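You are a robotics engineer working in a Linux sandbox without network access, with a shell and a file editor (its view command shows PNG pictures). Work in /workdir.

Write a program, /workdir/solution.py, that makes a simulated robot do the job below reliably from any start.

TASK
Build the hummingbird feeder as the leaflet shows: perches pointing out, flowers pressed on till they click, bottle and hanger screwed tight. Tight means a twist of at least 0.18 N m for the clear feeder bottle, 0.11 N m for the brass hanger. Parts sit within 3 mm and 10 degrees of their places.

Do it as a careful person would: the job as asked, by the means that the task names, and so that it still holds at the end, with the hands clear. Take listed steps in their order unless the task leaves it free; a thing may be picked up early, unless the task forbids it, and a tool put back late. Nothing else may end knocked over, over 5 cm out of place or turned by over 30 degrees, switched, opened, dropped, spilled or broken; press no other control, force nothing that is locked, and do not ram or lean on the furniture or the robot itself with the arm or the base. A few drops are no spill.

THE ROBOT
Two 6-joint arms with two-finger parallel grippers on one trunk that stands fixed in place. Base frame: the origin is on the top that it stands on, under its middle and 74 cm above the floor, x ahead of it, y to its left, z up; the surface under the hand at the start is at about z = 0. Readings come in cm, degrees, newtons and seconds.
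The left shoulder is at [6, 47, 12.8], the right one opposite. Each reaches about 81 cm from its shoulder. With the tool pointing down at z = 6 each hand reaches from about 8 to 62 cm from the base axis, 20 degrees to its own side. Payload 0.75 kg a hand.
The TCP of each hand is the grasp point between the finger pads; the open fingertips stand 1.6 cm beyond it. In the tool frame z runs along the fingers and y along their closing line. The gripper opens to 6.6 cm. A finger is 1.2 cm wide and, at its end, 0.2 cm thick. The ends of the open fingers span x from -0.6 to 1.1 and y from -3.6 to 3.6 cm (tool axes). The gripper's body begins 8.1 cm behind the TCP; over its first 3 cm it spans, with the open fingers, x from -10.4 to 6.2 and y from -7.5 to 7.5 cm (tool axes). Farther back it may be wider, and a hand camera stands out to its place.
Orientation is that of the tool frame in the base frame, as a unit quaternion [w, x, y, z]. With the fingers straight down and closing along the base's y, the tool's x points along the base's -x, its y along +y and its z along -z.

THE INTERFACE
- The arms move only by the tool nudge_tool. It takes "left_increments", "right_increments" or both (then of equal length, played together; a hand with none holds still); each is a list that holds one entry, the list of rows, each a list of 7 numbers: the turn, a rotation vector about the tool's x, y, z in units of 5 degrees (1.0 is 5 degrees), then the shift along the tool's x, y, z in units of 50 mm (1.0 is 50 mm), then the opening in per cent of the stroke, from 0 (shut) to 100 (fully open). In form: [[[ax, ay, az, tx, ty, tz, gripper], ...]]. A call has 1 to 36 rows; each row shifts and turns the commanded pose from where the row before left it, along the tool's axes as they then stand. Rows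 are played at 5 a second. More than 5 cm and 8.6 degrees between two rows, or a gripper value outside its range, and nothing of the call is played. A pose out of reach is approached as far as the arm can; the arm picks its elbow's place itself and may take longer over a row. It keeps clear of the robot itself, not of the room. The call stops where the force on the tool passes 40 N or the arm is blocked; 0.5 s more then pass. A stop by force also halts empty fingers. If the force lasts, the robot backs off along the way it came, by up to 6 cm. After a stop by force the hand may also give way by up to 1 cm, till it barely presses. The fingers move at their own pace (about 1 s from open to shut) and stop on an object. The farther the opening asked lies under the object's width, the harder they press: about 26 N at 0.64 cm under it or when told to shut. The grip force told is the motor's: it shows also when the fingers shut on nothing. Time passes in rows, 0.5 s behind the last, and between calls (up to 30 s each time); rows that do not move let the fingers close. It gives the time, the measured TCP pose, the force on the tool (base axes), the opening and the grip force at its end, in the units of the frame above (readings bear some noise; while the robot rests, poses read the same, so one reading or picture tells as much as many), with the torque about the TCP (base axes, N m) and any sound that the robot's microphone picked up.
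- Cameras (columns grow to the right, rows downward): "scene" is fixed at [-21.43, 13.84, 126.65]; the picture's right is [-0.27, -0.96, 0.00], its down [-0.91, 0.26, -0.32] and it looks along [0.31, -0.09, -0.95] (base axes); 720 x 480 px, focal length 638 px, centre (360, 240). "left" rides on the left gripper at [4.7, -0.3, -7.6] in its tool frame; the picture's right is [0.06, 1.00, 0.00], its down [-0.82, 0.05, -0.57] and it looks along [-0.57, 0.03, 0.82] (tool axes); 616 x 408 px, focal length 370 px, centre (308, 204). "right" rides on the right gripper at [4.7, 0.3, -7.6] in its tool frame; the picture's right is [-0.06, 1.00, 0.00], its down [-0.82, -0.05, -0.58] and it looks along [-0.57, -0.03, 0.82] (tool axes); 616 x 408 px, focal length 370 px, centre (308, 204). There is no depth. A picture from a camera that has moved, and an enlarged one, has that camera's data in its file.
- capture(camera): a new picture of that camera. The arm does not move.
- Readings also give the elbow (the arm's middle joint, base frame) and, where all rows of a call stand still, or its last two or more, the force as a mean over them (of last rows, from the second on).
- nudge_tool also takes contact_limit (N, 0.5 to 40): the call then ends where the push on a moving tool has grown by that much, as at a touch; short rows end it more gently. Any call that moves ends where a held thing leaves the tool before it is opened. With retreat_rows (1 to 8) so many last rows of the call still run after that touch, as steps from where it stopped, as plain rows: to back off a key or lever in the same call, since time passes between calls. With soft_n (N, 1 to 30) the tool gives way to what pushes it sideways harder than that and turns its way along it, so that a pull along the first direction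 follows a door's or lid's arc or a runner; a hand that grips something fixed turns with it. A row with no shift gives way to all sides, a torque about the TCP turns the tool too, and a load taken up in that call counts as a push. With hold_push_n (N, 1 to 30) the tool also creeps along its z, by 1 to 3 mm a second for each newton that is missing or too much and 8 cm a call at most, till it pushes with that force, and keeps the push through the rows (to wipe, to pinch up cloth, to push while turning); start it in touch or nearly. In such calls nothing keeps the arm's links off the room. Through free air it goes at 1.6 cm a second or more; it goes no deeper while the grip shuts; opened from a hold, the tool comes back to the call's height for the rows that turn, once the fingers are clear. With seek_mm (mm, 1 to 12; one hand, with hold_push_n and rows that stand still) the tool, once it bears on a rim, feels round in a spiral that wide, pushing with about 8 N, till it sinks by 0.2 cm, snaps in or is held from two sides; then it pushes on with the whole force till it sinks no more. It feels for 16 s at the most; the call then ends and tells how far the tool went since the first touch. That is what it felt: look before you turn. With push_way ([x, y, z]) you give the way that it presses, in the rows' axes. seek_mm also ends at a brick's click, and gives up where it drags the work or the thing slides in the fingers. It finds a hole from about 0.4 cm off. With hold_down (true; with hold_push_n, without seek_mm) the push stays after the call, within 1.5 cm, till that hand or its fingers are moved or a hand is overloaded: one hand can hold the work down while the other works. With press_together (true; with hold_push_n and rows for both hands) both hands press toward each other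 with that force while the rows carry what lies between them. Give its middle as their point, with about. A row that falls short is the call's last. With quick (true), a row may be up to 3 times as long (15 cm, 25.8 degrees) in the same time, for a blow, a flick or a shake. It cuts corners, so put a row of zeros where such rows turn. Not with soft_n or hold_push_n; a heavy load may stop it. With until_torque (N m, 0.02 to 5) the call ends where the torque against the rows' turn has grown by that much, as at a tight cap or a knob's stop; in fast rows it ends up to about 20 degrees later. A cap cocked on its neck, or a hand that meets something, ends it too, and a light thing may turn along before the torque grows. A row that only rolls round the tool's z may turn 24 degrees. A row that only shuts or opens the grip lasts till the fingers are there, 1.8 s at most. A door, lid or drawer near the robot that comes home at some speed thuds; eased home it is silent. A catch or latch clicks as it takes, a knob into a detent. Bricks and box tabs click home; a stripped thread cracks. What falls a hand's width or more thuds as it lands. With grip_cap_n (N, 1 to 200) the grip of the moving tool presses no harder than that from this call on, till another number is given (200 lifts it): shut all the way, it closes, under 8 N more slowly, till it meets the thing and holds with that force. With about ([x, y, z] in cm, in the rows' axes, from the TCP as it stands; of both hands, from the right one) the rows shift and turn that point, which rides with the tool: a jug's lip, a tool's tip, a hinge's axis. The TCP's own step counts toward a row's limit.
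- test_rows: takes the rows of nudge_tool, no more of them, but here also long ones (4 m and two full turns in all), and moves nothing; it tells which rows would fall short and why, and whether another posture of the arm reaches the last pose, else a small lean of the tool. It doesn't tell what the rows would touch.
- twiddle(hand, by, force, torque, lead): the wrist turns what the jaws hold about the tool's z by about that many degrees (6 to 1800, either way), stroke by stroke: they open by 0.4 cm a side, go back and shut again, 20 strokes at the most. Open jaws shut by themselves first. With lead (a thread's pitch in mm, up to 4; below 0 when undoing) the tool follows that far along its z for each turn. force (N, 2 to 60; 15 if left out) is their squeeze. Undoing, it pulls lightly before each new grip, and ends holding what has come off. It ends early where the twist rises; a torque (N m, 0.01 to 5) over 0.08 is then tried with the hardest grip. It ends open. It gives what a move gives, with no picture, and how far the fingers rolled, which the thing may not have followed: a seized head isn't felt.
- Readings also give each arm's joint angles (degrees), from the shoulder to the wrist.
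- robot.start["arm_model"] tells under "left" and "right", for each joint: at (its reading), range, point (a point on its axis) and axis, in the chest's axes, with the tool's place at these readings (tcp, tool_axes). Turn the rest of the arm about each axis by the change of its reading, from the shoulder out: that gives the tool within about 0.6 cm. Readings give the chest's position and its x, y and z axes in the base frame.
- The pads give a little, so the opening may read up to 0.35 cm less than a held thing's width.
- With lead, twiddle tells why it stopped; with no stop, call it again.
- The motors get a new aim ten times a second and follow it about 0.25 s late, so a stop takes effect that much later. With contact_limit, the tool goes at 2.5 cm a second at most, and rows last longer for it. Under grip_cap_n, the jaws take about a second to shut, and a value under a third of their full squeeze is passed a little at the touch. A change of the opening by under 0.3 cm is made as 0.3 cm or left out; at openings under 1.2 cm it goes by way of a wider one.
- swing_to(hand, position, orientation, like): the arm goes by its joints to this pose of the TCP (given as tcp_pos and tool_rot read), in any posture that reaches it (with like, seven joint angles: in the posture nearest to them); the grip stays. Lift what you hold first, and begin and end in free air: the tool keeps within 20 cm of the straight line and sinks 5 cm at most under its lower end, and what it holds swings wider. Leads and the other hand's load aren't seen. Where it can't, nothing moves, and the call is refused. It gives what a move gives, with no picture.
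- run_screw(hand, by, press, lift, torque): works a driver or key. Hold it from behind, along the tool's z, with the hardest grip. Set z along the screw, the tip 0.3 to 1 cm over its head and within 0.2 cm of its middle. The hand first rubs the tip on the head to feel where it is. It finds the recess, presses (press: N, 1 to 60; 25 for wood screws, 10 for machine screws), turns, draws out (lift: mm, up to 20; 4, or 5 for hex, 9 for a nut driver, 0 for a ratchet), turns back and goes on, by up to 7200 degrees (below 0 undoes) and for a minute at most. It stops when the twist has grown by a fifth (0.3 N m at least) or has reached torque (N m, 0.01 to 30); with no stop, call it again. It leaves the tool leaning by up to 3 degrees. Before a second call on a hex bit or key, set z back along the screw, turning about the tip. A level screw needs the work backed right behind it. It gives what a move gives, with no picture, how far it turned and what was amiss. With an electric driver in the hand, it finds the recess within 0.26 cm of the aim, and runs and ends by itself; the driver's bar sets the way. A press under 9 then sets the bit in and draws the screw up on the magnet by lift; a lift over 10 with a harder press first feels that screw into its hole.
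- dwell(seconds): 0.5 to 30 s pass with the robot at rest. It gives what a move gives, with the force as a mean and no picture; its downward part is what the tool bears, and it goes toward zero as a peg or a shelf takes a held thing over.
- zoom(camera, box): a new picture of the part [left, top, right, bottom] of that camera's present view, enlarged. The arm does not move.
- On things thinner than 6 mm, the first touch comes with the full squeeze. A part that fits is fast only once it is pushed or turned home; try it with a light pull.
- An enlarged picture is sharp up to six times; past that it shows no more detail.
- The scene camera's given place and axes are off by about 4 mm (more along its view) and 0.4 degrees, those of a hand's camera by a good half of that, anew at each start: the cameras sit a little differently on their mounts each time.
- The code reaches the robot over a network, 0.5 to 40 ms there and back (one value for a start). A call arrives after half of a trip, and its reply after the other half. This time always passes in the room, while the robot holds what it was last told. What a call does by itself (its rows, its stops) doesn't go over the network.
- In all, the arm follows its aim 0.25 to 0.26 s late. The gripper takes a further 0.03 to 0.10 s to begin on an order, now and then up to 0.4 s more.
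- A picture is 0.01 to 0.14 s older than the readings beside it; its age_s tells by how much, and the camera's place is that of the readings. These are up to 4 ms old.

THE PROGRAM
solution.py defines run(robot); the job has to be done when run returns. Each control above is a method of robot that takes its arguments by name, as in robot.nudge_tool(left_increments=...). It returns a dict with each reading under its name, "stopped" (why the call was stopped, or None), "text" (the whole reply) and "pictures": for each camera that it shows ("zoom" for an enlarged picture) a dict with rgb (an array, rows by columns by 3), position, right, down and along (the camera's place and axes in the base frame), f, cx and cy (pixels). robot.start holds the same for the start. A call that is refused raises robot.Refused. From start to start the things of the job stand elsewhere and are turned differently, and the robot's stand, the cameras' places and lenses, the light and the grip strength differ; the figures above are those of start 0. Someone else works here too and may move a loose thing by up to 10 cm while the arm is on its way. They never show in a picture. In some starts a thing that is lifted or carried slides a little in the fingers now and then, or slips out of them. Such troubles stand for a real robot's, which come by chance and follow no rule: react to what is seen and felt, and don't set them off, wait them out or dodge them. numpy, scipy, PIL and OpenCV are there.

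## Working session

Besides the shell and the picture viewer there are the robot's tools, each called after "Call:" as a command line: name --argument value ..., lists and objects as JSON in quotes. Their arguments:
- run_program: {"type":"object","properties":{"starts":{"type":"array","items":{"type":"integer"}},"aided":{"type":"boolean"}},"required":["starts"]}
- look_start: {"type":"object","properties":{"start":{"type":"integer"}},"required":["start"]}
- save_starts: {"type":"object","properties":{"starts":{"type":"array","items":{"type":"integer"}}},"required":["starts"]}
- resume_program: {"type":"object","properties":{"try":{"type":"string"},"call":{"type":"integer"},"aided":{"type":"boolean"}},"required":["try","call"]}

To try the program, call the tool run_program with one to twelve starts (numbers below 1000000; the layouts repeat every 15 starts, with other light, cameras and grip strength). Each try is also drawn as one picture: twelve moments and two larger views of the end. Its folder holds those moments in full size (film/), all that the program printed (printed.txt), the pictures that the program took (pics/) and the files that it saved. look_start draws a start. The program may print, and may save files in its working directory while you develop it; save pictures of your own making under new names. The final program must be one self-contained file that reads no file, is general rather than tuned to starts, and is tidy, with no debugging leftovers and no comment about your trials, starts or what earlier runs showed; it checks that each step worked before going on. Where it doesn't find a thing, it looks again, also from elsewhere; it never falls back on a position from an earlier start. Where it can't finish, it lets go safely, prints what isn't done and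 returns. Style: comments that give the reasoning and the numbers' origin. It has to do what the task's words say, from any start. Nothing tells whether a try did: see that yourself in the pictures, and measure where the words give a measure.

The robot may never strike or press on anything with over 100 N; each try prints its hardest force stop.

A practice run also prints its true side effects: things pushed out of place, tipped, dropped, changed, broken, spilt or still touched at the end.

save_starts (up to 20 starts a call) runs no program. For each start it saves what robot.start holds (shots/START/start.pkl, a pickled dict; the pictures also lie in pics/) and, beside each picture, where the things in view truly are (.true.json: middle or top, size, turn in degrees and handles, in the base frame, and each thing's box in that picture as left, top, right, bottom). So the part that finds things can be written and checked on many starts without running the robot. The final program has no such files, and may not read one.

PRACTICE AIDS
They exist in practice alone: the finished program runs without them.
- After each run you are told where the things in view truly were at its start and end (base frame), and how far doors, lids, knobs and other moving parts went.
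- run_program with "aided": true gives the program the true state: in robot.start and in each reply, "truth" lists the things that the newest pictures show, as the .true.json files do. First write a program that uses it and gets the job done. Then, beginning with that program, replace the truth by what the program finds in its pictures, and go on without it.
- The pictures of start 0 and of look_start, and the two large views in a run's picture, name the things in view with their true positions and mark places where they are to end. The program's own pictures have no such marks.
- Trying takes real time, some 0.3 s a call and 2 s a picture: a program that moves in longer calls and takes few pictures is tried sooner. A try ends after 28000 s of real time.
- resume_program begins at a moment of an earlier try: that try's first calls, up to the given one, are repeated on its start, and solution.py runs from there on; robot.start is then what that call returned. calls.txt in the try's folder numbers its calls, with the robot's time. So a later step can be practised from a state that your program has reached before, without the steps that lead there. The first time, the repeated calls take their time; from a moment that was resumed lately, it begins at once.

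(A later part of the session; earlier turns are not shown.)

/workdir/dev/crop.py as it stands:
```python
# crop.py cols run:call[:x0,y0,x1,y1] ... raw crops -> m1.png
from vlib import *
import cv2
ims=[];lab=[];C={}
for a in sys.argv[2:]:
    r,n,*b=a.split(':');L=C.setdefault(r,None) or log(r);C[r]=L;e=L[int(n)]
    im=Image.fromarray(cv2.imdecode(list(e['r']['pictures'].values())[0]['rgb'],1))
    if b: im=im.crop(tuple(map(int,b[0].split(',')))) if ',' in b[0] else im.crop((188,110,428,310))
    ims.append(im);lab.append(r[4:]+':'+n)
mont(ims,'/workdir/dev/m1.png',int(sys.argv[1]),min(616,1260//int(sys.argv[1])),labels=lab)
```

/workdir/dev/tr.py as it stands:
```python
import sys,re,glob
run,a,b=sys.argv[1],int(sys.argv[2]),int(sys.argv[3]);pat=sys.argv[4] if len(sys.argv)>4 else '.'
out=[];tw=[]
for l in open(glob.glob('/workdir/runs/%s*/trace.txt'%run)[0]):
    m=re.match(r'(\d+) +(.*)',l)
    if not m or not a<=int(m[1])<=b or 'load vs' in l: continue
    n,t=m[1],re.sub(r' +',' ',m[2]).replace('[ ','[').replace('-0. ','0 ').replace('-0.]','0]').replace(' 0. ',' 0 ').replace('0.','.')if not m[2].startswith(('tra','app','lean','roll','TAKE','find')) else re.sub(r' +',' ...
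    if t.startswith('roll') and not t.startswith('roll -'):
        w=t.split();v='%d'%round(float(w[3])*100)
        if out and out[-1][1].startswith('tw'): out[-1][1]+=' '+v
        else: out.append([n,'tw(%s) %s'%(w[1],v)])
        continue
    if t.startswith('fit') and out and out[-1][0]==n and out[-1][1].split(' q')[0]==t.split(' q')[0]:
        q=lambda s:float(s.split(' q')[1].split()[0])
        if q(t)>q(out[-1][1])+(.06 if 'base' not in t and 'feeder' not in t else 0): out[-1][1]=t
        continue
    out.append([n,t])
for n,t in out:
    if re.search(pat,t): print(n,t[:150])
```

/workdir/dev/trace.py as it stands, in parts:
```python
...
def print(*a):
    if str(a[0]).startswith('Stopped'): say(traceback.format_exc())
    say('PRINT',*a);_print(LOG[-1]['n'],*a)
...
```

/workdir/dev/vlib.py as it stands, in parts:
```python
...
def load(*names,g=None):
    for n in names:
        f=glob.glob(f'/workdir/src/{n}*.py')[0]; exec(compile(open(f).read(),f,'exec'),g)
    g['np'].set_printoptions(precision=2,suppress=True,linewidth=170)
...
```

```bash
cd /workdir; cat src/d_arm.py; cat dev/tr.sh; cat dev/trace.py
```

```text
# ----------------------------------------------------------------------------
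# An arm: its kinematics, and moves that make up for its soft, sticky joints.
# ----------------------------------------------------------------------------

DOWN = np.diag([-1.0, 1.0, -1.0])
STROKE = 6.6
STIFFNESS = np.array([65, 400, 320, 16, 56, 7])     # N m / rad, from pressing on the table
SCATTER = np.array([0.07, 0.14, 0.2, 0.1, 0.15, 0.12]) * DEG  # of a joint that repeats a move


def hand_pose(position, yaw, pitch=0.0):
    """Fingers down, camera looking toward yaw; a pitch leans the hand that way too."""
    return pose(position, rot((0, 0, yaw)) @ DOWN @ rot((0, pitch, 0)))


def raised(frame, height):
    return pose((0, 0, height)) @ frame


def backed(tool, distance):
    return tool @ pose((0, 0, -distance))


def unit_pose(position, quaternion):
    return pose(position, Rotation.from_quat(np.roll(quaternion, -1)).as_matrix())


class Arm:
    """Poses are true ones: the readings, put right by the calibration (slip, mount)."""

    def __init__(self, robot, side):
        self.robot, self.side = robot, side
        model, chest = robot.start["arm_model"][side], robot.start["chest position"]
        self.shoulder, elbow, wrist = np.array(model["point"])[[1, 3, 5]] + chest
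        tcp = np.add(model["tcp"], chest)
        self.upper, self.fore, self.length = norm(np.diff([self.shoulder, elbow, wrist, tcp], axis=0))
        ahead = heading(np.arctan2(*(wrist - self.shoulder)[1::-1])) @ (elbow - self.shoulder)
        self.kink = np.arcsin(ahead / self.upper) - model["at"][1] * DEG
        self.range = np.delete(model["range"], 2, axis=0).T * DEG
        # The camera's place on the tool as the robot states it, to one more digit.
        self.sign = np.sign(self.shoulder[1])
        self.told_mount = pose((4.7, -0.28 * self.sign, -7.585),
                               rot((0, 0, (90 - 3.43 * self.sign) * DEG)) @ rot((-35.1 * DEG, 0, 0)))
        self.slip, self.mount, self.gain = np.zeros(6), self.told_mount, np.ones(3)

        # A joint stops short of its command by a sag plus a friction band on the
        # side it came from. Both start at typical values and are learnt (Kalman).
        self.lag = np.array([[0, -0.75, 0, 0, 0, 0], [0.12, 0.7, 0.38, 0.17, 0.2, 0.2]]).T * DEG
        self.lag_spread = np.tile(np.diag([0.5, 0.08]) ** 2 * DEG ** 2, (6, 1, 1))
        self.way, self.opening, self.push = np.zeros(6), STROKE, 0.0
        self.load = self.taken = None  # the held part, and its pose in the tool when it was taken
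        self.clicked = False
        self.read(robot.start)
        self.aim, self.goal = self.forward(self.joints + self.lag[:, 0]), self.hand

    def links(self, joints):
        """The elbow's place and the tool's pose."""
        waist, upper, fore = rot((0, 0, -joints[0])), joints[1] + self.kink, joints[1] + joints[2]
        elbow = self.shoulder + self.upper * waist @ (np.sin(upper), 0, np.cos(upper))
        forearm = waist @ rot((0, fore, 0))
        axes = forearm @ rot((0, 0, -joints[3])) @ rot((0, joints[4], 0)) @ rot((0, 0, -joints[5]))
        return elbow, pose(elbow + self.fore * forearm[:, 2] + self.length * axes[:, 2], axes)

    def forward(self, joints):
        return self.links(joints)[1]

    def inverse(self, tool):
        """The joints for a pose, elbow up; past its reach the arm comes out straight."""
        span = tool[:3, 3] - self.length * tool[:3, 2] - self.shoulder
        bearing, slope = np.arctan2(span[1], span[0]), np.arctan2(norm(span[:2]), span[2])
        upper, fore = (np.arccos(np.clip((span @ span + a * a - b * b) / (2 * a * norm(span)), -1, 1))
                       for a, b in ((self.upper, self.fore), (self.fore, self.upper)))
        wrist = (rot((0, 0, bearing)) @ rot((0, slope + fore, 0))).T @ tool[:3, :3]
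        return np.array([-bearing, slope - upper - self.kink, upper + fore + self.kink,
                         -np.arctan2(wrist[1, 2], wrist[0, 2]), np.arccos(np.clip(wrist[2, 2], -1, 1)),
                         -np.arctan2(wrist[2, 1], -wrist[2, 0])])

    def read(self, reply):
        self.reply, key = reply, self.side + "_"
        self.joints = self.inverse(unit_pose(reply[key + "tcp_pos"], reply[key + "tool_rot"]))
        self.width = reply[key + "gripper_width"]
        self.clicked |= "snap" in reply["text"]

    @property
    def hand(self):
        return self.forward(self.joints + self.slip)

    def look(self):
        view = View(self.robot.capture(camera=self.side)["pictures"][self.side], self)
        self.joints = view.joints
        return view

    def split(self, tool):
        """Position, lean and yaw; the yaw is unwound so that the wrist's roll stays in range."""
        axis = np.cross(-EZ, tool[:3, 2])
        lean = axis / max(norm(axis), 1e-9) * np.arccos(np.clip(-tool[2, 2], -1, 1))
        joints = self.inverse(tool)
        yaw, near = yaw_of(rot(-lean) @ tool[:3, :3] @ DOWN), joints[5] - joints[0]
        return np.r_[tool[:3, 3], lean[:2], near + wrap(yaw - near)]

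    def path(self, stops, pace):
        """Poses along straight lines through the stops, at most pace cm or 2 * pace degrees apart."""
        marks = np.array([self.split(stop) for stop in stops])
        legs = np.diff(marks, axis=0)
        cost = np.maximum(norm(legs[:, :3]), (norm(legs[:, 3:5]) + np.abs(legs[:, 5])) / DEG / 2) / pace
        ends = np.r_[0, np.cumsum(cost + 1e-9)]
        # The first and last rows are short, so that the soft joints don't swing.
        rows = int(np.ceil(ends[-1] + 1.3))
        size = np.minimum(np.minimum(np.arange(1, rows + 1) / 2, np.arange(rows, 0, -1) / 2.5), 1)
        along = np.cumsum(size) / size.sum() * ends[-1]
        return [pose(mark[:3], rot((*mark[3:5], 0)) @ rot((0, 0, mark[5])) @ DOWN)
                for mark in np.column_stack([np.interp(along, ends, column) for column in marks.T])]

    def play(self, aims, **options):
        """Commands these poses of the reading, a row each. False if the robot ended it early."""
        rows, before = [], self.aim
        for aim in aims:
            change = offset(before, aim)
            limit = 23.5 if norm(change[:5]) < 1e-7 else 8.5  # a pure roll may be longer
            parts = int(max(norm(change[:3]) / 4.9, norm(change[3:]) / (limit * DEG))) + 1
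            for k in range(parts):
                shift = rot(change[3:] * k / parts).T @ change[:3]
                rows.append([*(change[3:] / parts / (5 * DEG)).tolist(), *(shift / parts / 5).tolist(),
                             100 * self.opening / STROKE])
            before = aim
        self.aim = before
        for first in range(0, len(rows), 36):
            self.read(self.robot.nudge_tool(**{self.side + "_increments": [rows[first:first + 36]]}, **options))
            if self.reply["stopped"] or "out of reach" in self.reply["text"]:
                self.anchor()
                return False
        return True

    def anchor(self):
        """After a stop the robot's command starts anew from about where the tool is."""
        self.aim, self.goal, self.way, self.push = self.forward(self.joints), self.hand, np.zeros(6), 0.0
        self.lag_spread[:, 0, 0] += (0.4 * DEG) ** 2

    def yielding(self, joints):
        """How far the joints' springs give for each newton that the tool pushes down."""
        height = self.forward(joints)[2, 3]
        lever = np.array([self.forward(joints + 1e-4 * axis)[2, 3] - height for axis in np.eye(6)]) / 1e-4
        return -lever / 100 / STIFFNESS

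    def go(self, *stops, pace=3.5, **options):
        """Moves through free air, and learns from where the joints come to rest."""
        start = at = self.joints
        command, aims, travel = self.inverse(self.aim), [], np.zeros(6)
        for tool in self.path([self.hand, *stops], pace):
            wanted = self.inverse(tool) - self.slip
            # Turning a joint round costs more accuracy than a tiny step gains.
            moves = ((wanted - at) * self.way > 0) | (np.abs(wanted - at) > 0.25 * self.lag[:, 1])
            way = np.where(moves, np.sign(wanted - at), self.way)
            travel = np.where(way == self.way, travel, 0) + moves * np.abs(wanted - at)
            at, self.way = np.where(moves, wanted, at), way
            command = np.where(moves, at + self.lag[:, 0] + way * self.lag[:, 1], command)
            aims.append(self.forward(command))
        self.goal, self.push = stops[-1], 0.0
        if not self.play(aims, **options):
            return False
        self.lag_spread[:, 0, 0] += (0.03 * DEG) ** 2 + (0.006 * norm((at - start)[:3])) ** 2
        for j in np.flatnonzero(travel > 0.2 * self.lag[:, 1]):
            seen, spread = np.array([1, self.way[j]]), self.lag_spread[j]
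            gain = spread @ seen / (seen @ spread @ seen + SCATTER[j] ** 2)
            self.lag[j] += gain * (command[j] - self.joints[j] - seen @ self.lag[j])
            spread -= np.outer(gain, seen @ spread)
        return True

    def lean(self, push, *stops, pace=0.3, **options):
        """A move in touch: on from the last goal through the stops, then a straight push (N).

        The joints keep their present friction allowance, so that no jolt arises.
        """
        give = self.yielding(self.joints)
        lead = self.inverse(self.aim) - self.inverse(self.goal) - self.push * give
        joints = [self.inverse(tool) for tool in self.path([self.goal, *stops], pace)] if stops else []
        forces = [self.push] * len(joints)
        if push != self.push or not stops:
            forces += [*np.linspace(self.push, push, int(abs(push - self.push) / 4) + 2)[1:], push, push]
        self.goal, self.push = (self.goal, *stops)[-1], push
        joints += [self.inverse(self.goal)] * (len(forces) - len(joints))
        return self.play([self.forward(q + lead + force * give) for q, force in zip(joints, forces)], **options)

    def approach(self, target, tolerance=0.07, tries=4):
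        """Comes down on a pose with a run-up in every joint, so that friction acts one way.

        What it misses by (cm, the height counted half) corrects the next try.
        """
        wanted = self.inverse(target) - self.slip
        run = self.inverse(raised(target, 1)) - self.slip - wanted
        way = np.where(np.abs(run) < 0.15 * DEG, 1, -np.sign(run))
        run = -way * np.maximum(np.abs(run), 2 * self.lag[:, 1] + 0.1 * DEG)
        for attempt in range(tries):
            command = wanted + self.lag[:, 0] + way * self.lag[:, 1]
            self.goal, self.way, self.push = target, way, 0.0
            if not self.play([self.forward(command + share * run) for share in (1.6, 1.6, 1, 0.5, 0.15, 0)]):
                return False
            self.lag[:, 0] += (wanted - self.joints) * (0.9 if attempt == 0 else 0.6)
            if norm((self.hand[:3, 3] - target[:3, 3]) * (1, 1, 0.5)) < tolerance:
                break
        return True

    def roll(self, angle, pace=20 * DEG, **options):
        """Turns the last joint alone; a positive angle tightens a right-hand thread."""
        rows = int(np.ceil(abs(angle) / pace))
        self.goal = self.goal @ upright(0, 0, 0, angle)
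        return self.play([self.aim @ upright(0, 0, 0, angle * (k + 1) / rows) for k in range(rows)], **options)

    def relax(self):
        """Stops pushing, and stays where the hand is."""
        start, end = self.inverse(self.aim), self.joints + self.lag[:, 0]
        self.goal, self.way, self.push = self.hand, np.zeros(6), 0.0
        self.play([self.forward(start + share * (end - start)) for share in (0.5, 1)])

    def grip(self, opening):
        self.opening = opening
        self.play([self.aim])
#!/bin/sh
exec python3 /workdir/dev/tr.py "$@"

# ---- dev tracing (not part of the final program)
import pickle,time,traceback
np.set_printoptions(precision=2, suppress=True, linewidth=200)
LOG=[];TXT=[]
def say(*a): TXT.append('%d %s'%(LOG[-1]['n'],' '.join(str(x) for x in a)))
class Spy:
    def __init__(s,r): s.r=r;s.start=r.start;s.Refused=r.Refused;s.n=0;LOG.append(dict(n=0,call='start',kw={},r=r.start))
    def __getattr__(s,name):
        def f(**kw):
            s.n+=1;out=getattr(s.r,name)(**kw)
            LOG.append(dict(n=s.n,call=name,kw=kw,r=out))
            if name!='capture' and (out['stopped'] or 'heard' in out['text'] or 'out of reach' in out['text'] or 'short' in out['text']): say('   !!',out['stopped'],ext(out)[:300])
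            return out
        return f
def ext(r): return ' | '.join(l for l in r['text'].split('\n') if not l.startswith(('left_','right_','chest','time','left joints','right joints')))
def o6(a,b): return offset(a,b)*[10,10,10,57.3,57.3,57.3]
DEPTH=[0]
_locate=locate
def locate(view,kind,frame,spread,others=(),*a,**k):
    f=_locate(view,kind,frame,spread,others,*a,**k)
    sh=k.get('shape',a[2] if len(a)>2 else None)
    if kind=='base' and sh and len(sh)>len(MODEL['base']): kind='feeder%d'%(len(sh)>len(MODEL['base'])+60)
    if not DEPTH[0]:
        say('      fit',kind,'q%.2f'%f.quality,o6(frame,f.place).round(1))
        LOG[view.n].setdefault('fits',[]).append((kind,f.frame,[(n,inv(view.camera)@p) for n,p in others],inv(view.camera)@frame,spread,f.quality))
    return f
_find=find
def find(views,kind):
    DEPTH[0]+=1
    try: out=_find(views,kind)
    finally: DEPTH[0]-=1
    say('   find',kind,' '.join('(%.1f %.1f%s)'%(*f[:2,3],' up' if f[2,3] else '') for f in out));return out
_fa=find_anyhow
def find_anyhow(views,kind,point,others):
    DEPTH[0]+=1;t=time.process_time()
    try: out=_fa(views,kind,point,others)
    finally: DEPTH[0]-=1
    LOG[views[-1].n]['anyhow']=(kind,point,others,out,[v.n for v in views])
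    say('   anyhow',kind,len(views),point,'->',None if out is None else '%s tilt %.0f'%(out[:3,3],tilt_of(out)/DEG),'%.0fs'%(time.process_time()-t))
    if out is not None: [locate(v,kind,out,(.05,.05,.05,1,1,1),others,reaches=(3,2.5)) for v in views]
    say('    truth',[(t['name'][-6:],t['centre'],t['tilt']) for t in LOG[-1]['r'].get('truth',[]) if norm(np.array(t['centre'][:2])-point[:2])<7 and kind in t['name']])
    return out
_bl=blobs
def blobs(*a):
    out=_bl(*a);say('   blobs',*[b.round(1) for b in out[:5]]);return out
_cal=calibrate
def calibrate(S,b):
    out=_cal(S,b);say('calib',out[1].round(1),out[0][:2,3],[(a.slip/DEG).round(1) for a in {s[0].side:s[0] for s in S}.values()]);return out
def wrapm(cls,name,pre=None,post=None):
    f=getattr(cls,name)
    def g(self,*a,**k):
        if pre: pre(self,*a,**k)
        out=f(self,*a,**k)
        if post: post(self,out,*a,**k)
        return out
    setattr(cls,name,g)
def st(A):
    r=A.reply;k=A.side+'_';return 'p%s e%s F%s w%.2f'%(A.hand[:3,3].round(1),((A.hand[:3,3]-A.goal[:3,3])*10).round(1),np.array(r.get(k+'mean force',r[k+'ft_force'])),A.width)
def _look(A,v):
    v.n=len(LOG)-1;LOG[-1].update(state=dict(slip=A.slip.copy(),mount=A.mount.copy(),gain=A.gain.copy(),width=A.width))
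wrapm(Arm,'look',post=_look)
wrapm(Arm,'approach',pre=lambda A,*a,**k:setattr(A,'n0',len(LOG)),post=lambda A,o,*a,**k:say('    approach x%d'%(len(LOG)-A.n0),st(A)))
wrapm(Arm,'lean',post=lambda A,o,p,*a,**k:say('    lean',p,st(A)))
wrapm(Arm,'grip',post=lambda A,o,p,*a,**k:say('    grip',p,'w',A.width,A.reply[A.side+'_grasp_force']))
wrapm(Arm,'roll',post=lambda A,o,p,*a,**k:say('    roll %.0f tw %.3f M %.2f'%(p/DEG,STIFFNESS[5]*wrap(A.joints-A.inverse(A.aim))[5],A.reply[A.side+'_moment'][2]),st(A)))
wrapm(Worker,'travel',post=lambda s,o,A,g:say('   travel',A.side,st(A),'yaw %.0f'%(A.split(g)[5]/DEG)))
wrapm(Worker,'take',pre=lambda s,A,t,g:say(' TAKE',t.kind,A.side,t.frame[:2,3],'pitch %.0f lean %.0f'%(np.arctan2(g[2,0],-g[2,2])/DEG,np.arcsin((t.frame@g)[2,0])/DEG)))
wrapm(Worker,'shift',pre=lambda s,t,*a:say('SHIFT',t.kind))
wrapm(Worker,'shift_base',pre=lambda s,g:say('SHIFT BASE',o6(flat(s.room.base.frame),g),g[:2,3]))
wrapm(Worker,'search',pre=lambda s,*a:say('SEARCH',*a))
wrapm(Worker,'see_load',post=lambda s,o,A,v:say('     load vs taken',o6(A.taken,A.load.frame).round(1)))
wrapm(Builder,'see_both',post=lambda s,o,*a:say('     miss %.2f'%o))
def snap(s):
    R=s.room;t=lambda x:x and (x.kind,x.frame.copy())
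    LOG[-1]['room']=dict(base=t(R.base),rest=t(R.rest),leaflet=R.leaflet,loose=[t(x) for x in R.loose],built=[t(x) for x in R.built],arms=[dict(slip=A.slip.copy(),mount=A.mount.copy(),joints=A.joints.copy(),gain=A.gain.copy()) for A in s.arms],busy=s.busy and s.busy.side)
wrapm(Builder,'add',pre=lambda s,k:(say('ADD',k,'cpu %.0f'%time.process_time()),snap(s)))
wrapm(Builder,'recover',pre=lambda s,*a:say('RECOVER'))
_print=print
def print(*a):
    if str(a[0]).startswith('Stopped'): say(traceback.format_exc())
    say('PRINT',*a);_print(LOG[-1]['n'],*a)
_run=run
def run(robot):
    try: _run(Spy(robot))
    except Exception: say(traceback.format_exc());_print(traceback.format_exc()[-500:])
    finally:
        say('END cpu %.0f'%time.process_time());open('trace.txt','w').write('\n'.join(TXT)+'\n')
        for e in LOG[1:]:
            for p in e['r'].get('pictures',{}).values(): p['rgb']=cv2.imencode('.png',p['rgb'])[1]
        pickle.dump(LOG,open('log.pkl','wb'))
```

```bash
cd /workdir; dev/tr.sh 041_start117 660 790 | cut -c1-220
```

```text
660 tw(20) 18 15 18
664 grip 4.0 w 4.0 .1
666 fit feeder1 q.77 [-.7 -.5 -.7 0 .2 -34.1]
666 fit hanger q.83 [0 .6 .5 -.4 0 32. ]
666 ADD hanger cpu 122
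667 travel right p[19.4 0.6 22.9] e[-0.6 0.1 0.7] F[-4. -12.9 -6.1] w4.00 yaw 83
668 fit feeder1 q.78 [. .1 -.1 0 -.1 .1]
668 fit hanger q.89 [-.1 -.5 .3 .5 -.3 1.8]
671 approach x2 p[19.4 0.6 17.9] e[-0.5 -0.1 0.2] F[6. 18.9 4.4] w4.00
672 grip 0 w 2.3 26.3
673 lean 15 p[19.4 0.6 17.9] e[0.1 -0.5 0.3] F[2.48 9.68 7.13] w2.30
674 tw(4) 24 19 22 21 21 29 29 30 22 20 25 25 22 22 22 24 20 22 22 23
695 grip 4.0 w 3.97 .0
697 fit feeder1 q.76 [1.7 -1.1 -.7 -.1 0 17.6]
697 fit hanger q.59 [.4 -.3 1.4 .2 0 -3. ]
697 ADD hanger cpu 127
698 travel right p[19.3 0.4 22.3] e[-0.5 -0.6 -4.9] F[0.3 -1.3 -1.3] w3.97 yaw 201
699 fit feeder1 q.79 [0 -.2 -.3 .1 0 -.1]
699 fit hanger q.93 [-.3 .6 .2 -.2 -.2 3.6]
701 approach x1 p[19.3 0.4 17.8] e[0.1 0. -0.2] F[5.1 18.7 4.4] w3.97
702 grip 0 w 2.3 25.6
703 lean 15 p[19.4 0.4 17.8] e[1. -0.5 -0.2] F[4.44 15.65 11.51] w2.30
704 tw(4) 23 22 22 16 23 21 26 27 26 25 24 20 24 27 28 23 27 29 21 23
725 grip 4.0 w 4.03 .0
727 fit feeder1 q.87 [1. -1.1 .2 0 0 13.7]
727 fit hanger q.90 [-.3 -.3 -.3 .1 -.2 2.8]
727 ADD hanger cpu 133
728 travel right p[19.1 0.2 22.9] e[-0.8 -0.8 0.4] F[-1.4 -10.1 -3.8] w4.03 yaw 142
729 fit feeder1 q.83 [.1 -.5 -.1 0 0 0 ]
729 fit hanger q.98 [-.3 -.3 -.2 .1 -.3 .7]
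732 approach x2 p[19.1 0.3 17.8] e[-0.5 -0.2 0.1] F[0.7 2. 3.9] w4.03
733 grip 0 w 2.3 26.0
734 lean 18 p[19.1 0.2 17.3] e[-0.8 -0.9 -5.2] F[-1.22 -1.66 15.13] w2.30
735 tw(4) 14 15 14 18 27 30 32 31 33 32 30 30 29 23 23 17 22 24 27 29
756 grip 4.0 w 3.74 .0
758 fit feeder1 q.18 [-.9 -.9 0 .1 0 -26.4]
758 PRINT Trouble: the base is no longer where it was.
758 RECOVER
760 grip 4.0 w 3.78 .2
762 travel right p[19.1 0.2 22.6] e[-0.4 2.1 -3.7] F[4.8 14.9 -0.3] w3.87 yaw -60
763 fit feeder1 q.10 [5. 9.8 0 0 0 23. ]
764 travel right p[30.6 -46.7 30.6] e[6.2 2.7 6. ] F[-5.5 0.2 -10.5] w3.97 yaw 0
765 travel left p[19.8 0.7 23.5] e[6.5 1.3 0.4] F[-5.2 12.6 -4.5] w6.59 yaw 30
766 fit feeder1 q.00 [. 0 . 0 0 -36.]
767 travel left p[19.1 -0.1 23.5] e[-0.3 -1.1 0.8] F[0.7 -4.1 3.7] w6.59 yaw -180
768 fit feeder1 q.00 [0 0 0 . 0 -36.]
768 PRINT Trouble: the base is not to be found.
768 RECOVER
770 grip 6.6 w 6.59 .1
772 travel left p[18.9 0.2 23.4] e[-0.6 0.8 -0.8] F[2.1 -16. 3.8] w6.59 yaw -210
773 fit feeder1 q.00 [0 0 . 0 . -36.]
774 travel left p[18.9 0.2 23.4] e[-0. 0.9 -0.1] F[-1.7 11.3 -6.4] w6.59 yaw -210
775 fit feeder1 q.00 [0 0 0 . 0 -36.]
776 travel left p[19.1 -0. 23.5] e[0.4 0.1 0.2] F[-1.7 14.7 -6.2] w6.59 yaw -180
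777 fit feeder1 q.00 [0 0 0 . 0 -36.]
777 PRINT Trouble: the base is not to be found.
777 RECOVER
779 grip 6.6 w 6.59 .0
781 travel left p[18.9 0.1 23.4] e[-0.6 0.4 -0.8] F[2.3 -15.9 4.9] w6.59 yaw -210
782 fit feeder1 q.00 [0 0 . 0 . -36.]
783 travel left p[19. 0. 23.5] e[0.6 -0.5 0.6] F[2.7 -14.5 4.3] w6.59 yaw -210
784 fit feeder1 q.01 [8.9 -11.9 .1 0 0 1.1]
785 travel left p[30. 46.8 30. ] e[0. -1.8 -0.5] F[-5.9 -0.8 -6.1] w6.59 yaw -0
786 !! None heard: thud
786 travel right p[19.5 -0.6 23.4] e[3.1 -5.7 4.3] F[-4.3 -12.2 -7.8] w6.59 yaw -60
787 fit feeder1 q.00 [. 0 . 0 . -36.]
787 PRINT Trouble: the base is not to be found.
787 Traceback (most recent call last):
787 PRINT Stopped: Trouble("the hand can't get clear")
788 travel right p[30.6 -46.8 30.1] e[5.6 2. 1.4] F[-6.2 0.6 -7.5] w6.59 yaw 0
788 PRINT Not built in: 1 x hanger.
788 END cpu 210
```

```bash
cd /workdir; dev/tr.sh 041_start117 470 665 | cut -c1-200 | grep -v "fit feeder" | head -90; python3 dev/crop.py 3 041_start117:729 041_start117:758 041_start117:763
```

```text
470 approach x4 p[17.3 -0.1 19.3] e[-0.2 -0.1 0.6] F[-0.1 1.9 4.7] w5.18
471 fit cup q.74 [.1 .2 .9 .1 .6 0 ]
471 miss .07
472 lean 0 p[17.4 -0.1 18.6] e[0.4 0.2 1.2] F[1.8 5.7 8.7] w5.18
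473 lean 4 p[17.4 -0.2 15.8] e[0.9 -0.5 -1.9] F[-1.54 -5.48 2.68] w5.18
475 grip 6.6 w 6.56 .1
477 fit cup q.92 [-.4 .6 -2. -.2 .1 0 ]
477 ADD hanger cpu 79
477 TAKE hanger right [14.58 -23.04] pitch 0 lean 0
478 travel right p[15. -22.9 7.2] e[4. 1.3 1.6] F[0.7 0.2 4.5] w3.97 yaw 123
479 fit hanger q.82 [-.3 .3 -.3 0 0 -2.4]
481 approach x1 p[14.6 -23. 2.8] e[0.2 0.7 0.1] F[-0.3 1.3 5.2] w3.97
482 lean 0 p[14.6 -23. 2. ] e[0.6 0.7 -0.7] F[0.6 1.7 4.5] w3.97
483 grip 0 w 2.3 26.3
485 fit hanger q.76 [.5 0 .5 -.1 .9 .8]
486 travel right p[16.8 0.1 21. ] e[-6.7 -0.8 -2. ] F[-3. -14.9 -6.4] w2.30 yaw 57
487 fit hanger q.71 [.5 0 .6 .1 .9 .7]
487 miss .79
490 approach x3 p[17.5 0.2 19. ] e[0.1 0.5 -0. ] F[4.8 18.7 4. ] w2.30
491 fit hanger q.57 [.7 .1 .5 .7 .5 1.6]
491 miss .08
492 approach x1 p[17.5 0.2 19. ] e[-0.2 0.1 0.1] F[4.5 19.1 5.1] w2.30
493 fit hanger q.59 [.7 .1 .5 .7 .5 1.6]
493 miss .08
494 lean 0 p[17.6 0.2 18.2] e[0.8 -0.2 0.1] F[5.3 17.8 3.8] w2.30
495 lean 6 p[17.7 0.1 18.1] e[1.9 -0.3 -0.7] F[4.3 17.61 6.5 ] w2.30
496 tw(20) 13 15 13 14 15 13 11
504 grip 4.0 w 4.0 .1
506 fit hanger q.67 [.8 1. 3.8 -.4 .1 2.5]
506 ADD hanger cpu 85
507 travel right p[18.1 0.1 22.8] e[-0.7 -0.3 -0.2] F[-4.8 -15.6 -7.2] w4.00 yaw 98
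508 fit hanger q.72 [.2 -.4 2.5 .5 -.2 .5]
512 approach x3 p[18.2 0.2 18.3] e[0.1 -0. 1.1] F[-0.3 1.1 4.9] w4.00
513 grip 0 w 2.3 26.1
514 lean 6 p[18.2 0.2 18.1] e[0.1 0.1 -0.8] F[0.56 3.99 10.37] w2.30
515 tw(20) 14 13 9 11 14 12 14 14 11
525 grip 4.0 w 4.0 .1
527 fit hanger q.68 [.5 .7 3.1 -.4 .1 -1.9]
527 ADD hanger cpu 91
528 travel right p[18.7 0.3 22.8] e[-0.3 0.2 0. ] F[-3.8 -13.9 -6.1] w4.00 yaw 97
529 fit hanger q.71 [. -.5 2.1 .5 -.2 2. ]
531 approach x1 p[18.8 0.4 17.9] e[0. 0.5 -1.6] F[5.5 20. 4. ] w4.00
532 grip 0 w 2.3 26.2
533 lean 6 p[18.8 0.2 17.9] e[0.7 -1.8 -1.8] F[1.12 5.1 1.91] w2.30
534 tw(20) 16 13 12 14 12 14 13 12 15
544 grip 4.0 w 4.0 .0
546 fit hanger q.70 [. .7 2.4 -.4 -.1 36.9]
546 ADD hanger cpu 96
547 travel right p[18.9 0.6 23. ] e[1.5 2.6 1.2] F[-3. -13.5 -7.4] w4.00 yaw 102
548 fit hanger q.66 [-.1 -.6 1.7 .2 -.3 -4.9]
550 approach x1 p[18.7 0.5 17.9] e[-0.6 0.6 -0.5] F[5. 18.4 5.7] w4.00
551 grip 0 w 2.3 25.7
552 lean 6 p[18.8 0.4 17.9] e[0.3 0.1 -0.8] F[4.44 16.97 7.65] w2.30
553 tw(20) 12 11 15 14 13 12 15 12 11
563 grip 4.0 w 4.0 .0
565 fit hanger q.72 [.5 1.3 2.4 -.7 0 8.3]
565 ADD hanger cpu 100
566 travel right p[19.5 0.5 22.8] e[0.8 -0.2 -0.3] F[-5.6 -12.3 -5.9] w4.00 yaw 100
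567 fit hanger q.70 [0 -.5 1.5 .5 -.2 1.7]
570 approach x2 p[19.5 0.6 17.9] e[-0. 0.4 -0.4] F[3.1 14.5 2.6] w4.00
571 grip 0 w 2.3 25.8
572 lean 6 p[19.5 0.6 17.9] e[0.3 0.4 -0.5] F[4.39 15.38 5.06] w2.30
573 tw(20) 13 15 13 16 12 13 16 12 12
583 grip 4.0 w 4.0 .0
585 fit hanger q.69 [.2 .6 1.4 -.1 .2 2. ]
585 ADD hanger cpu 104
586 travel right p[19.3 0.6 23. ] e[-0.8 -0.6 2.1] F[-2.9 -9.2 -3.8] w4.00 yaw 100
587 fit hanger q.81 [.1 -.4 .4 .5 -.2 3.4]
590 approach x2 p[19.4 0.7 17.9] e[-0.1 -0. -0.4] F[4.6 19.8 5.4] w4.00
591 grip 0 w 2.3 25.2
592 lean 6 p[19.4 0.5 17.9] e[0.2 -1.7 -0.3] F[1.57 5.14 2.75] w2.30
593 tw(20) 10 14 15 12 14 15 11 17 12 13
604 grip 4.0 w 4.0 .1
606 fit hanger q.82 [.5 .5 .5 -.4 .1 -11. ]
606 ADD hanger cpu 109
607 travel right p[19.3 0.7 22.2] e[-0.3 1.5 -6.2] F[0.9 5.4 3.7] w4.00 yaw 80
608 fit hanger q.69 [0 -.6 .8 .5 -.1 3. ]
612 approach x3 p[19.3 0.6 18. ] e[-0.6 -0.5 0.7] F[5.7 18.7 5. ] w4.00
613 grip 0 w 2.3 26.0
614 lean 6 p[19.4 0.6 18. ] e[0. -0.9 0.6] F[4.39 16.43 6.9 ] w2.30
615 tw(20) 14 14 16 12 10 15 12 13 13
625 grip 4.0 w 4.0 .0
627 fit hanger q.73 [-.2 .7 .7 -.6 -.1 33.2]
627 ADD hanger cpu 112
628 travel right p[19.4 0.3 22.4] e[0.2 -1.4 -4.4] F[-4.2 -15.6 -7.2] w4.00 yaw 81
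629 fit hanger q.90 [-.1 -.5 .1 .5 -.3 2.2]
631 approach x1 p[19.4 0.5 17.9] e[-0.1 0.3 0.3] F[3.9 16.2 3. ] w4.00
632 grip 0 w 2.3 26.1
633 lean 6 p[19.4 0.3 17.9] e[0.3 -1.8 0.4] F[0.99 4.21 2.2 ] w2.30
634 tw(20) 15 17 19 15 14 15 21 17 19
```

View /workdir/dev/m1.png

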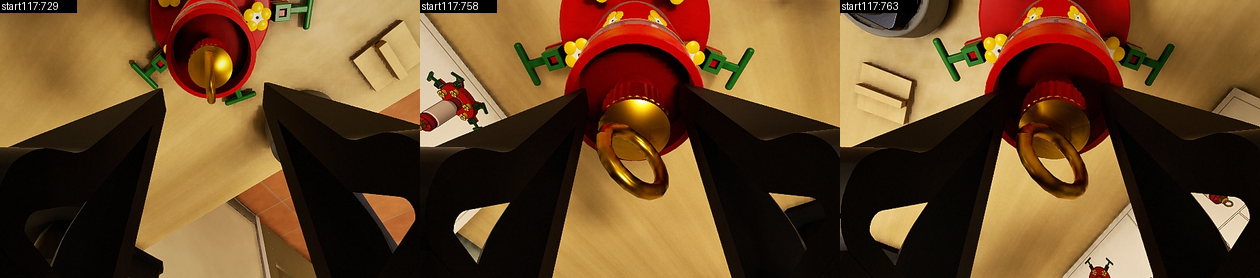

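```bash
cd /workdir; dev/tr.sh 041_start112 480 1000 | cut -c1-170 | grep -E "tw\(|lean|PRINT|!!|grip 4|fit feeder1.*\[.*[0-9][0-9]\.[0-9]*\]" | head -110
```

```text
480 tw(20) 11 3 9 6 7 9 10 6 10 7 10
503 lean 6 p[17.1 -5. 13.3] e[0. 0.7 0.2] F[0.32 2.95 12.79] w5.42
504 tw(20) 8 11 8 10 9 11 9 12 6 13 10 8 9 30
528 lean 20 p[17.2 -5.1 12.9] e[0.1 0.2 -1.3] F[-0.08 2.59 17.37] w5.42
529 tw(4) 37 39
534 TAKE cup right [16.79 -27.88] pitch 0 lean 0
540 lean 0 p[17. -27.9 2. ] e[0.7 -0.6 -0.4] F[0.2 1.7 5. ] w6.60
551 lean 0 p[17.3 -5.1 18.4] e[1. -0.3 -0.8] F[0.7 1.9 4. ] w5.26
552 lean 4 p[17.3 -5.1 15.8] e[1.1 -0.4 -2.1] F[-0.72 -2.84 2.28] w5.26
556 TAKE hanger right [-2.41 -24. ] pitch 0 lean 0
562 lean 0 p[-2.4 -24.1 2. ] e[-0.4 -0. -0.1] F[-1.3 1. 4.5] w3.98
578 lean 0 p[17.2 -5.3 18.2] e[0.8 -0.1 -0.3] F[-0.3 -2.4 2.6] w2.29
579 lean 6 p[17.3 -5.3 18. ] e[1.4 -0.6 -2. ] F[0.26 -0.16 6.15] w2.29
580 tw(20) 9 9 10 9 7 8
587 grip 4.0 w 3.99 .1
597 lean 6 p[17.4 -5.3 17.9] e[0.6 0.2 -2.1] F[-0.31 0.87 8.1 ] w2.28
598 tw(20) 12 11 11 9 10 10 9 9
607 grip 4.0 w 3.98 .0
615 lean 6 p[17.3 -5.3 18. ] e[0.4 0. -0.6] F[0.6 2.47 12.28] w2.29
616 tw(20) 12 13 12 14 11 14 16 11 13 12
627 grip 4.0 w 4.0 .2
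635 lean 6 p[17.4 -5.3 17.9] e[0.6 -0.2 -0.8] F[0.75 4.29 13.23] w2.29
636 tw(20) 14 15 13 14 15 13 13 18 12
646 grip 4.0 w 4.0 .0
654 lean 6 p[17.3 -5.2 17.8] e[-0.2 -0.1 -1.8] F[-1.05 -1.89 8.18] w2.29
655 tw(20) 14 15 14 16 14 11 13 12 14
665 grip 4.0 w 3.99 .1
673 lean 6 p[17.3 -5.2 17.8] e[1. 0. -1.5] F[1.15 5.14 12.46] w2.29
674 tw(20) 14 16 14 13 11 11 15 13 11
684 grip 4.0 w 4.0 .1
693 lean 6 p[17.4 -5.3 17.8] e[1.2 0.6 -1. ] F[0.03 1.55 6.56] w2.29
694 tw(20) 15 11 12 14 23 23
701 grip 4.0 w 4.04 .0
703 fit feeder1 q.85 [-.9 -2.4 -.1 .1 0 -27.2]
709 lean 15 p[17.2 -5.5 17.8] e[-0.5 0.2 -0.3] F[-0.05 1.77 15.7 ] w2.29
710 tw(4) 14 9 10 18 27 26 25 30 29 26 20 30 26 23 16 14 24 24 13 9
731 grip 4.0 w 3.99 .1
733 fit feeder1 q.85 [-.3 -.3 -.2 0 0 -19.4]
739 lean 6 p[17.3 -5.6 17.7] e[1. 0.2 -0.6] F[0.22 0.92 9.71] w2.29
740 tw(20) 25 27
743 grip 4.0 w 4.04 .0
752 lean 15 p[17.3 -5.5 17.7] e[-0. -0.7 -1.8] F[-1.42 -3.27 11.33] w2.29
753 tw(4) 16 13 9 16 24 29 26 26 24 32 28 21 28 31 25 25 25 28 8 9
774 grip 4.0 w 4.0 .0
776 fit feeder1 q.76 [.2 .1 0 0 . -38.7]
782 lean 18 p[17.3 -5.4 17.8] e[0.4 -0.6 -1. ] F[0.39 2.8 16.76] w2.29
783 tw(4) 14 10 4 18 22 30 27 25 22 14 18 21 18 12 17 12 13 16 13
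801 PRINT Trouble: the hanger can't be turned.
803 grip 4.0 w 3.7 .1
806 fit feeder1 q.68 [-.3 -4.4 -.1 .1 0 -11.2]
814 lean 18 p[16.8 -5.5 17.5] e[0.3 -0.4 -3.5] F[-0.16 0.58 14.51] w2.29
815 tw(4) 14 9 5 9 20 22 19 22 25 20 25 22 9 14 18 19 20 19 10 12
836 grip 4.0 w 3.74 .1
838 fit feeder1 q.74 [2.5 -2.9 .1 0 .1 -31.4]
844 lean 6 p[16.6 -5.7 17.6] e[1.1 0.1 -1.7] F[0.72 3.69 9.6 ] w2.29
845 tw(20) 18 23 24
849 grip 4.0 w 4.04 .0
857 lean 15 p[16.5 -5.7 17.7] e[0.4 -0.1 -1.6] F[1.43 5.95 16.05] w2.29
858 tw(4) 16 9 5 12 22 24 23 24 26 26 24 23 26 24 6 12 19 21 22 16
879 grip 4.0 w 4.05 .0
881 fit feeder1 q.69 [2. 1.4 -.3 0 0 -27.4]
887 lean 6 p[16.3 -5.9 17.6] e[0.1 0.5 -1.8] F[1.11 6.15 12.66] w2.29
888 tw(20) 17 17 27
892 grip 4.0 w 4.04 .1
900 lean 15 p[16.3 -6. 17.7] e[0.2 -0. -1.6] F[-0.79 -2.66 13.29] w2.29
901 tw(4) 11 7 11 13 23 20 20 22 17 27 19 22 20 8 15 17 23 12 12 6
922 grip 4.0 w 4.0 .2
924 fit feeder1 q.69 [3.8 4. -.3 0 .1 -23.1]
930 lean 6 p[15.6 -6. 17.8] e[-0.2 -0.2 -1.1] F[-0.16 2.53 9. ] w2.29
931 tw(20) 23 19 20 18 20 23 16 19
940 grip 4.0 w 4.04 .0
948 lean 6 p[15.6 -6.1 17.8] e[0.7 -0.3 -0.3] F[0.51 2.36 11.15] w2.29
949 tw(20) 16 26 25
953 grip 4.0 w 4.04 .1
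961 lean 15 p[15.6 -6.2 17.8] e[-0.1 -0.5 -0.4] F[-0.65 0.56 15.42] w2.29
962 tw(4) 11 11 2 14 24 24 24 25 25 31 21 19 23 25 24 12 14 16 24 21
983 grip 4.0 w 4.0 .0
985 fit feeder1 q.80 [-1.2 -1.4 -.1 0 0 -32.2]
991 lean 6 p[15.8 -6.2 17.8] e[0.9 -0.3 -0.6] F[0.8 3.92 9.43] w2.29
992 tw(20) 20 22 25 24
997 grip 4.0 w 4.04 .1
```

```bash
cd /workdir; for s in 113 114 115 116 118 119; do echo == $s; dev/tr.sh 041_start$s 0 2000 | cut -c1-150 | grep -E "tw\(|ADD (bottle|hanger|cup)|lean (1[5-9]|2[0-9]) .*w(2.3|5.[45])" | grep -v ADD | awk '/tw\(20\)/{last=$0; n++; next} {if(last!=""){print "("n" x) " last; last="";n=0}; print}' | cut -c1-130; done
```

```text
== 113
(3 x) 442 tw(20) 2 6 3 2 0 1 3 1 3 2 1 12 21
466 lean 20 p[17.3 1.2 13. ] e[0.1 -0.3 -0.7] F[2.39 -7.23 19.09] w5.40
467 tw(4) 30 29
(7 x) 629 tw(20) -1 14
642 tw(4) 4 1 6 15 16 21 22
== 114
(3 x) 422 tw(20) 12 11 10 8 12 10 10 8 11 13 10 24
444 lean 20 p[17.8 2.9 13.1] e[0.1 -0.5 0.2] F[-1.52 -4.78 16.73] w5.47
445 tw(4) 40 46
(9 x) 648 tw(20) 16 14 16 13 16 12 13 11 11
666 lean 15 p[17.5 2.2 17.9] e[1. -1. 0.1] F[-0.25 -0.7 3.49] w2.30
667 tw(4) 12 11 11 9 11 9 11 11 12 13 14 12 16 14 10 12 10 11 13 12
697 lean 15 p[17.3 2.1 18. ] e[0.3 -1. 1.1] F[0.77 2.8 4.55] w2.30
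698 tw(4) 15 18 16 13 16 13 15 14 14 16 14 13 12 16 17 19 17 22 25 20
728 lean 18 p[17.3 1.9 18. ] e[0.3 -0.8 1.1] F[2.86 14.3 12.43] w2.30
729 tw(4) 24 27 26 24 22 23 30 24 29 24 28 24 25 29 24 26 24 26 28 19
760 lean 21 p[17. 1.4 17.9] e[0.3 -0.5 1.1] F[0.32 2.4 8.21] w2.30
761 tw(4) 31 26 27 25 31 35
== 115
(3 x) 421 tw(20) 10 8 3 9 5 7 8 6 5 5 7 6 21
444 lean 20 p[22.1 -0.1 12.9] e[0.4 0.2 -1.4] F[-1.22 -1.7 17.86] w5.42
445 tw(4) 40
(8 x) 625 tw(20) 9 6 11 19 17
639 lean 15 p[22.4 -2.2 17.7] e[0.1 0.4 -1.2] F[1.18 4.74 17.52] w2.31
640 tw(4) 13 14 13 14 19 26 27
== 116
(3 x) 458 tw(20) 7 9 8 10 8 8 9 10 7 9 7 24
481 lean 20 p[19. -3. 12.9] e[0.6 -0.7 -1.5] F[-0.29 1.97 19.53] w5.47
482 tw(4) 35 41
(7 x) 645 tw(20) 18 17 22 22
658 lean 15 p[19.5 -3.3 17.8] e[0.3 0.1 -1.4] F[-0.27 0.31 15.13] w2.30
659 tw(4) 18 17 14 24 27 28 32 27 29 28 31 31
== 118
(3 x) 451 tw(20) 10 9 10 7 10 7 7 8 6 5 9 8 10 13 24
476 lean 20 p[21.1 0.8 13.1] e[0.1 -0.3 -0.1] F[-0.86 -1.92 16.81] w5.45
477 tw(4) 34 39 38
(8 x) 743 tw(20) 3 6 2 5 6 4 9 4 6
761 lean 15 p[21.3 0.7 17.9] e[-0.1 -0.6 -1.4] F[0.78 3.1 4.19] w2.31
762 tw(4) 4 4 4 6 7 5 9 7 7 4 11 13 14 20 20 19 14 15 12 13
791 lean 18 p[20.9 0.5 17.8] e[-1.3 -1.3 -0.1] F[3.19 10.87 10.26] w2.31
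792 tw(4) 17 20 11 17 16 15 12 17 15 15 26 14 18 14 15 16 18 18 12 16
821 lean 21 p[20.7 0. 17.9] e[-0.7 -1. -0. ] F[1.7 5.91 10.62] w2.31
822 tw(4) 17 18 18 17 20 21 16 20 16 18 14 19 16 19 20 20 18 18 26 21
853 lean 24 p[20.5 -0.2 17.7] e[0.5 -0.6 -2.5] F[2.34 6.22 23.02] w2.31
854 tw(4) 9 5 6 13 26 31
== 119
(3 x) 473 tw(20) 11 7 8 8 8 7 8 10 10 11 9 8 26
498 lean 20 p[18.1 -3.5 12.9] e[-0.2 0.7 -1.4] F[0.86 5.37 19. ] w5.46
499 tw(4) 32 38 34 38 31 39 35
(7 x) 663 tw(20) -2 -3 2 3 0 10 10
680 tw(4) 8 3 0 7 14 16 22 22
```

```bash
cd /workdir; cat dev/replay.py | head -60; cat src/a_geom.py | sed -n 1,79p
```

```text
# replay(run, upto) -> Builder in the state it had when asking for call upto+1 (code must make the same calls)
from vlib import *
load('a','b','c','d','e','f','g','h','i',g=globals())
class Done(BaseException): pass
class Fake:
    Refused=ValueError
    def __init__(s,L,upto): s.L=L;s.n=0;s.start=L[0]['r'];s.upto=upto
    def __getattr__(s,name):
        def f(**kw):
            if s.n>=min(s.upto,len(s.L)-1): raise Done
            s.n+=1;e=s.L[s.n];assert e['call']==name,(s.n,name)
            r=dict(e['r']);r['pictures']={k:dict(p,rgb=cv2.imdecode(p['rgb'],1)) for k,p in r.get('pictures',{}).items()}
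            return r
        return f
def replay(run,upto):
    B=Builder(Fake(log(run),upto))
    try: B.build()
    except Done: pass
    except Trouble as t: print('trouble',t)
    return B
def restore(run,n):
    """state from the snapshot at an ADD"""
    L=log(run);B=Builder(Fake(L,0));S=L[n]['room'];T=lambda x:x and Thing(*x);R=B.room
    R.base,R.rest,R.leaflet=T(S['base']),T(S['rest']),S['leaflet'];R.loose=[T(x) for x in S['loose']];R.built=[T(x) for x in S['built']]
    for t in R.built: t.fast=True
    for A,s in zip(B.arms,S['arms']):
        A.__dict__.update(s)
        if A.side==S['busy']: B.busy=A
    return B
from collections import namedtuple
from contextlib import suppress
from copy import copy
from itertools import product

import cv2
import numpy as np
from scipy.optimize import least_squares
from scipy.spatial import ConvexHull
from scipy.spatial.transform import Rotation

DEG = np.pi / 180
EX, EY, EZ = np.eye(3)


# ----------------------------------------------------------------------------
# Poses: 4 x 4 matrices, lengths in cm, angles in radians unless marked.
# ----------------------------------------------------------------------------

def rot(vector):
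    return cv2.Rodrigues(np.asarray(vector, float))[0]


def rotvec(matrix):
    return Rotation.from_matrix(matrix).as_rotvec()


def pose(position=(0, 0, 0), axes=None):
    out = np.eye(4)
    out[:3, 3] = position
    if axes is not None:
        out[:3, :3] = axes
    return out


def upright(x, y, z=0.0, yaw=0.0):
    return pose((x, y, z), rot((0, 0, yaw)))


def inv(frame):
    return pose(-frame[:3, :3].T @ frame[:3, 3], frame[:3, :3].T)


def apply(frame, points):
    return np.asarray(points) @ frame[:3, :3].T + frame[:3, 3]


def step(change):
    """The pose for a small change (shift, turn); offset() is its inverse."""
    return pose(change[:3], rot(change[3:]))


def offset(start, end):
    change = inv(start) @ end
    return np.r_[change[:3, 3], rotvec(change[:3, :3])]


def yaw_of(frame):
    return np.arctan2(frame[1, 0], frame[0, 0])


def flat(frame, height=0.0):
    return upright(*frame[:2, 3], height, yaw_of(frame))


def tilt_of(frame):
    return np.arccos(np.clip(frame[2, 2], -1, 1))


def wrap(angle, period=2 * np.pi):
    return (angle + period / 2) % period - period / 2


def heading(angle):
    return np.array([np.cos(angle), np.sin(angle), 0.0])


def norm(vector):
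    return np.linalg.norm(vector, axis=-1)
```

```bash
cd /workdir
python3 - <<'EOF'
import pickle
L=pickle.load(open('runs/041_start112/log.pkl','rb'))
print(L[712]['kw']); print(L[712]['r']['text']); print([k for k in L[712]['r']])
EOF
```

```text
{'right_increments': [[[5.722623356066108e-18, 5.766504605420221e-18, 0.7999999999999998, 0.0, 0.0, 0.0, 0.0]]]}
time: 1059.1
left_tcp_pos: [29.26, 47.4, 30.45]
left_tool_rot: [-0.001, -0.004, 1.0, 0.011]
left_ft_force: [0.2, -0.2, -0.6]
left_moment: [0.0, -0.02, 0.02]
left_gripper_width: 3.61
left_grasp_force: 0.1
left_joint angles: [0.2, -22.1, 0.0, 97.4, -1.4, 104.8, 0.2]
left_elbow: [0.3, 46.99, 42.8]
right_tcp_pos: [17.13, -5.73, 17.51]
right_tool_rot: [0.01, 0.974, -0.227, 0.0]
right_ft_force: [0.0, -1.4, 10.3]
right_moment: [0.24, -0.1, -0.01]
right_gripper_width: 2.26
right_grasp_force: 28.2
right_joint angles: [75.0, 14.5, 0.0, 81.0, -0.2, 85.6, -78.8]
right_elbow: [9.39, -34.19, 40.41]
right joints allow a turn about the tool's z of: [250.0, -90.0]
chest position: [0.0, -0.01, 12.81]
chest axes: [[1.0, 0.0, 0.0001], [0.0, 1.0, 0.0], [-0.0001, 0.0, 1.0]]
head pan, tilt: [15.4, 63.8]
['stopped', 'text', 'time', 'left_tcp_pos', 'left_tool_rot', 'left_ft_force', 'left_moment', 'left_gripper_width', 'left_grasp_force', 'left_joint angles', 'left_elbow', 'right_tcp_pos', 'right_tool_rot', 'right_ft_force', 'right_moment', 'right_gripper_width', 'right_grasp_force', 'right_joint angles', 'right_elbow', "right joints allow a turn about the tool's z of", 'chest position', 'chest axes', 'head pan, tilt', 'pictures']
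```

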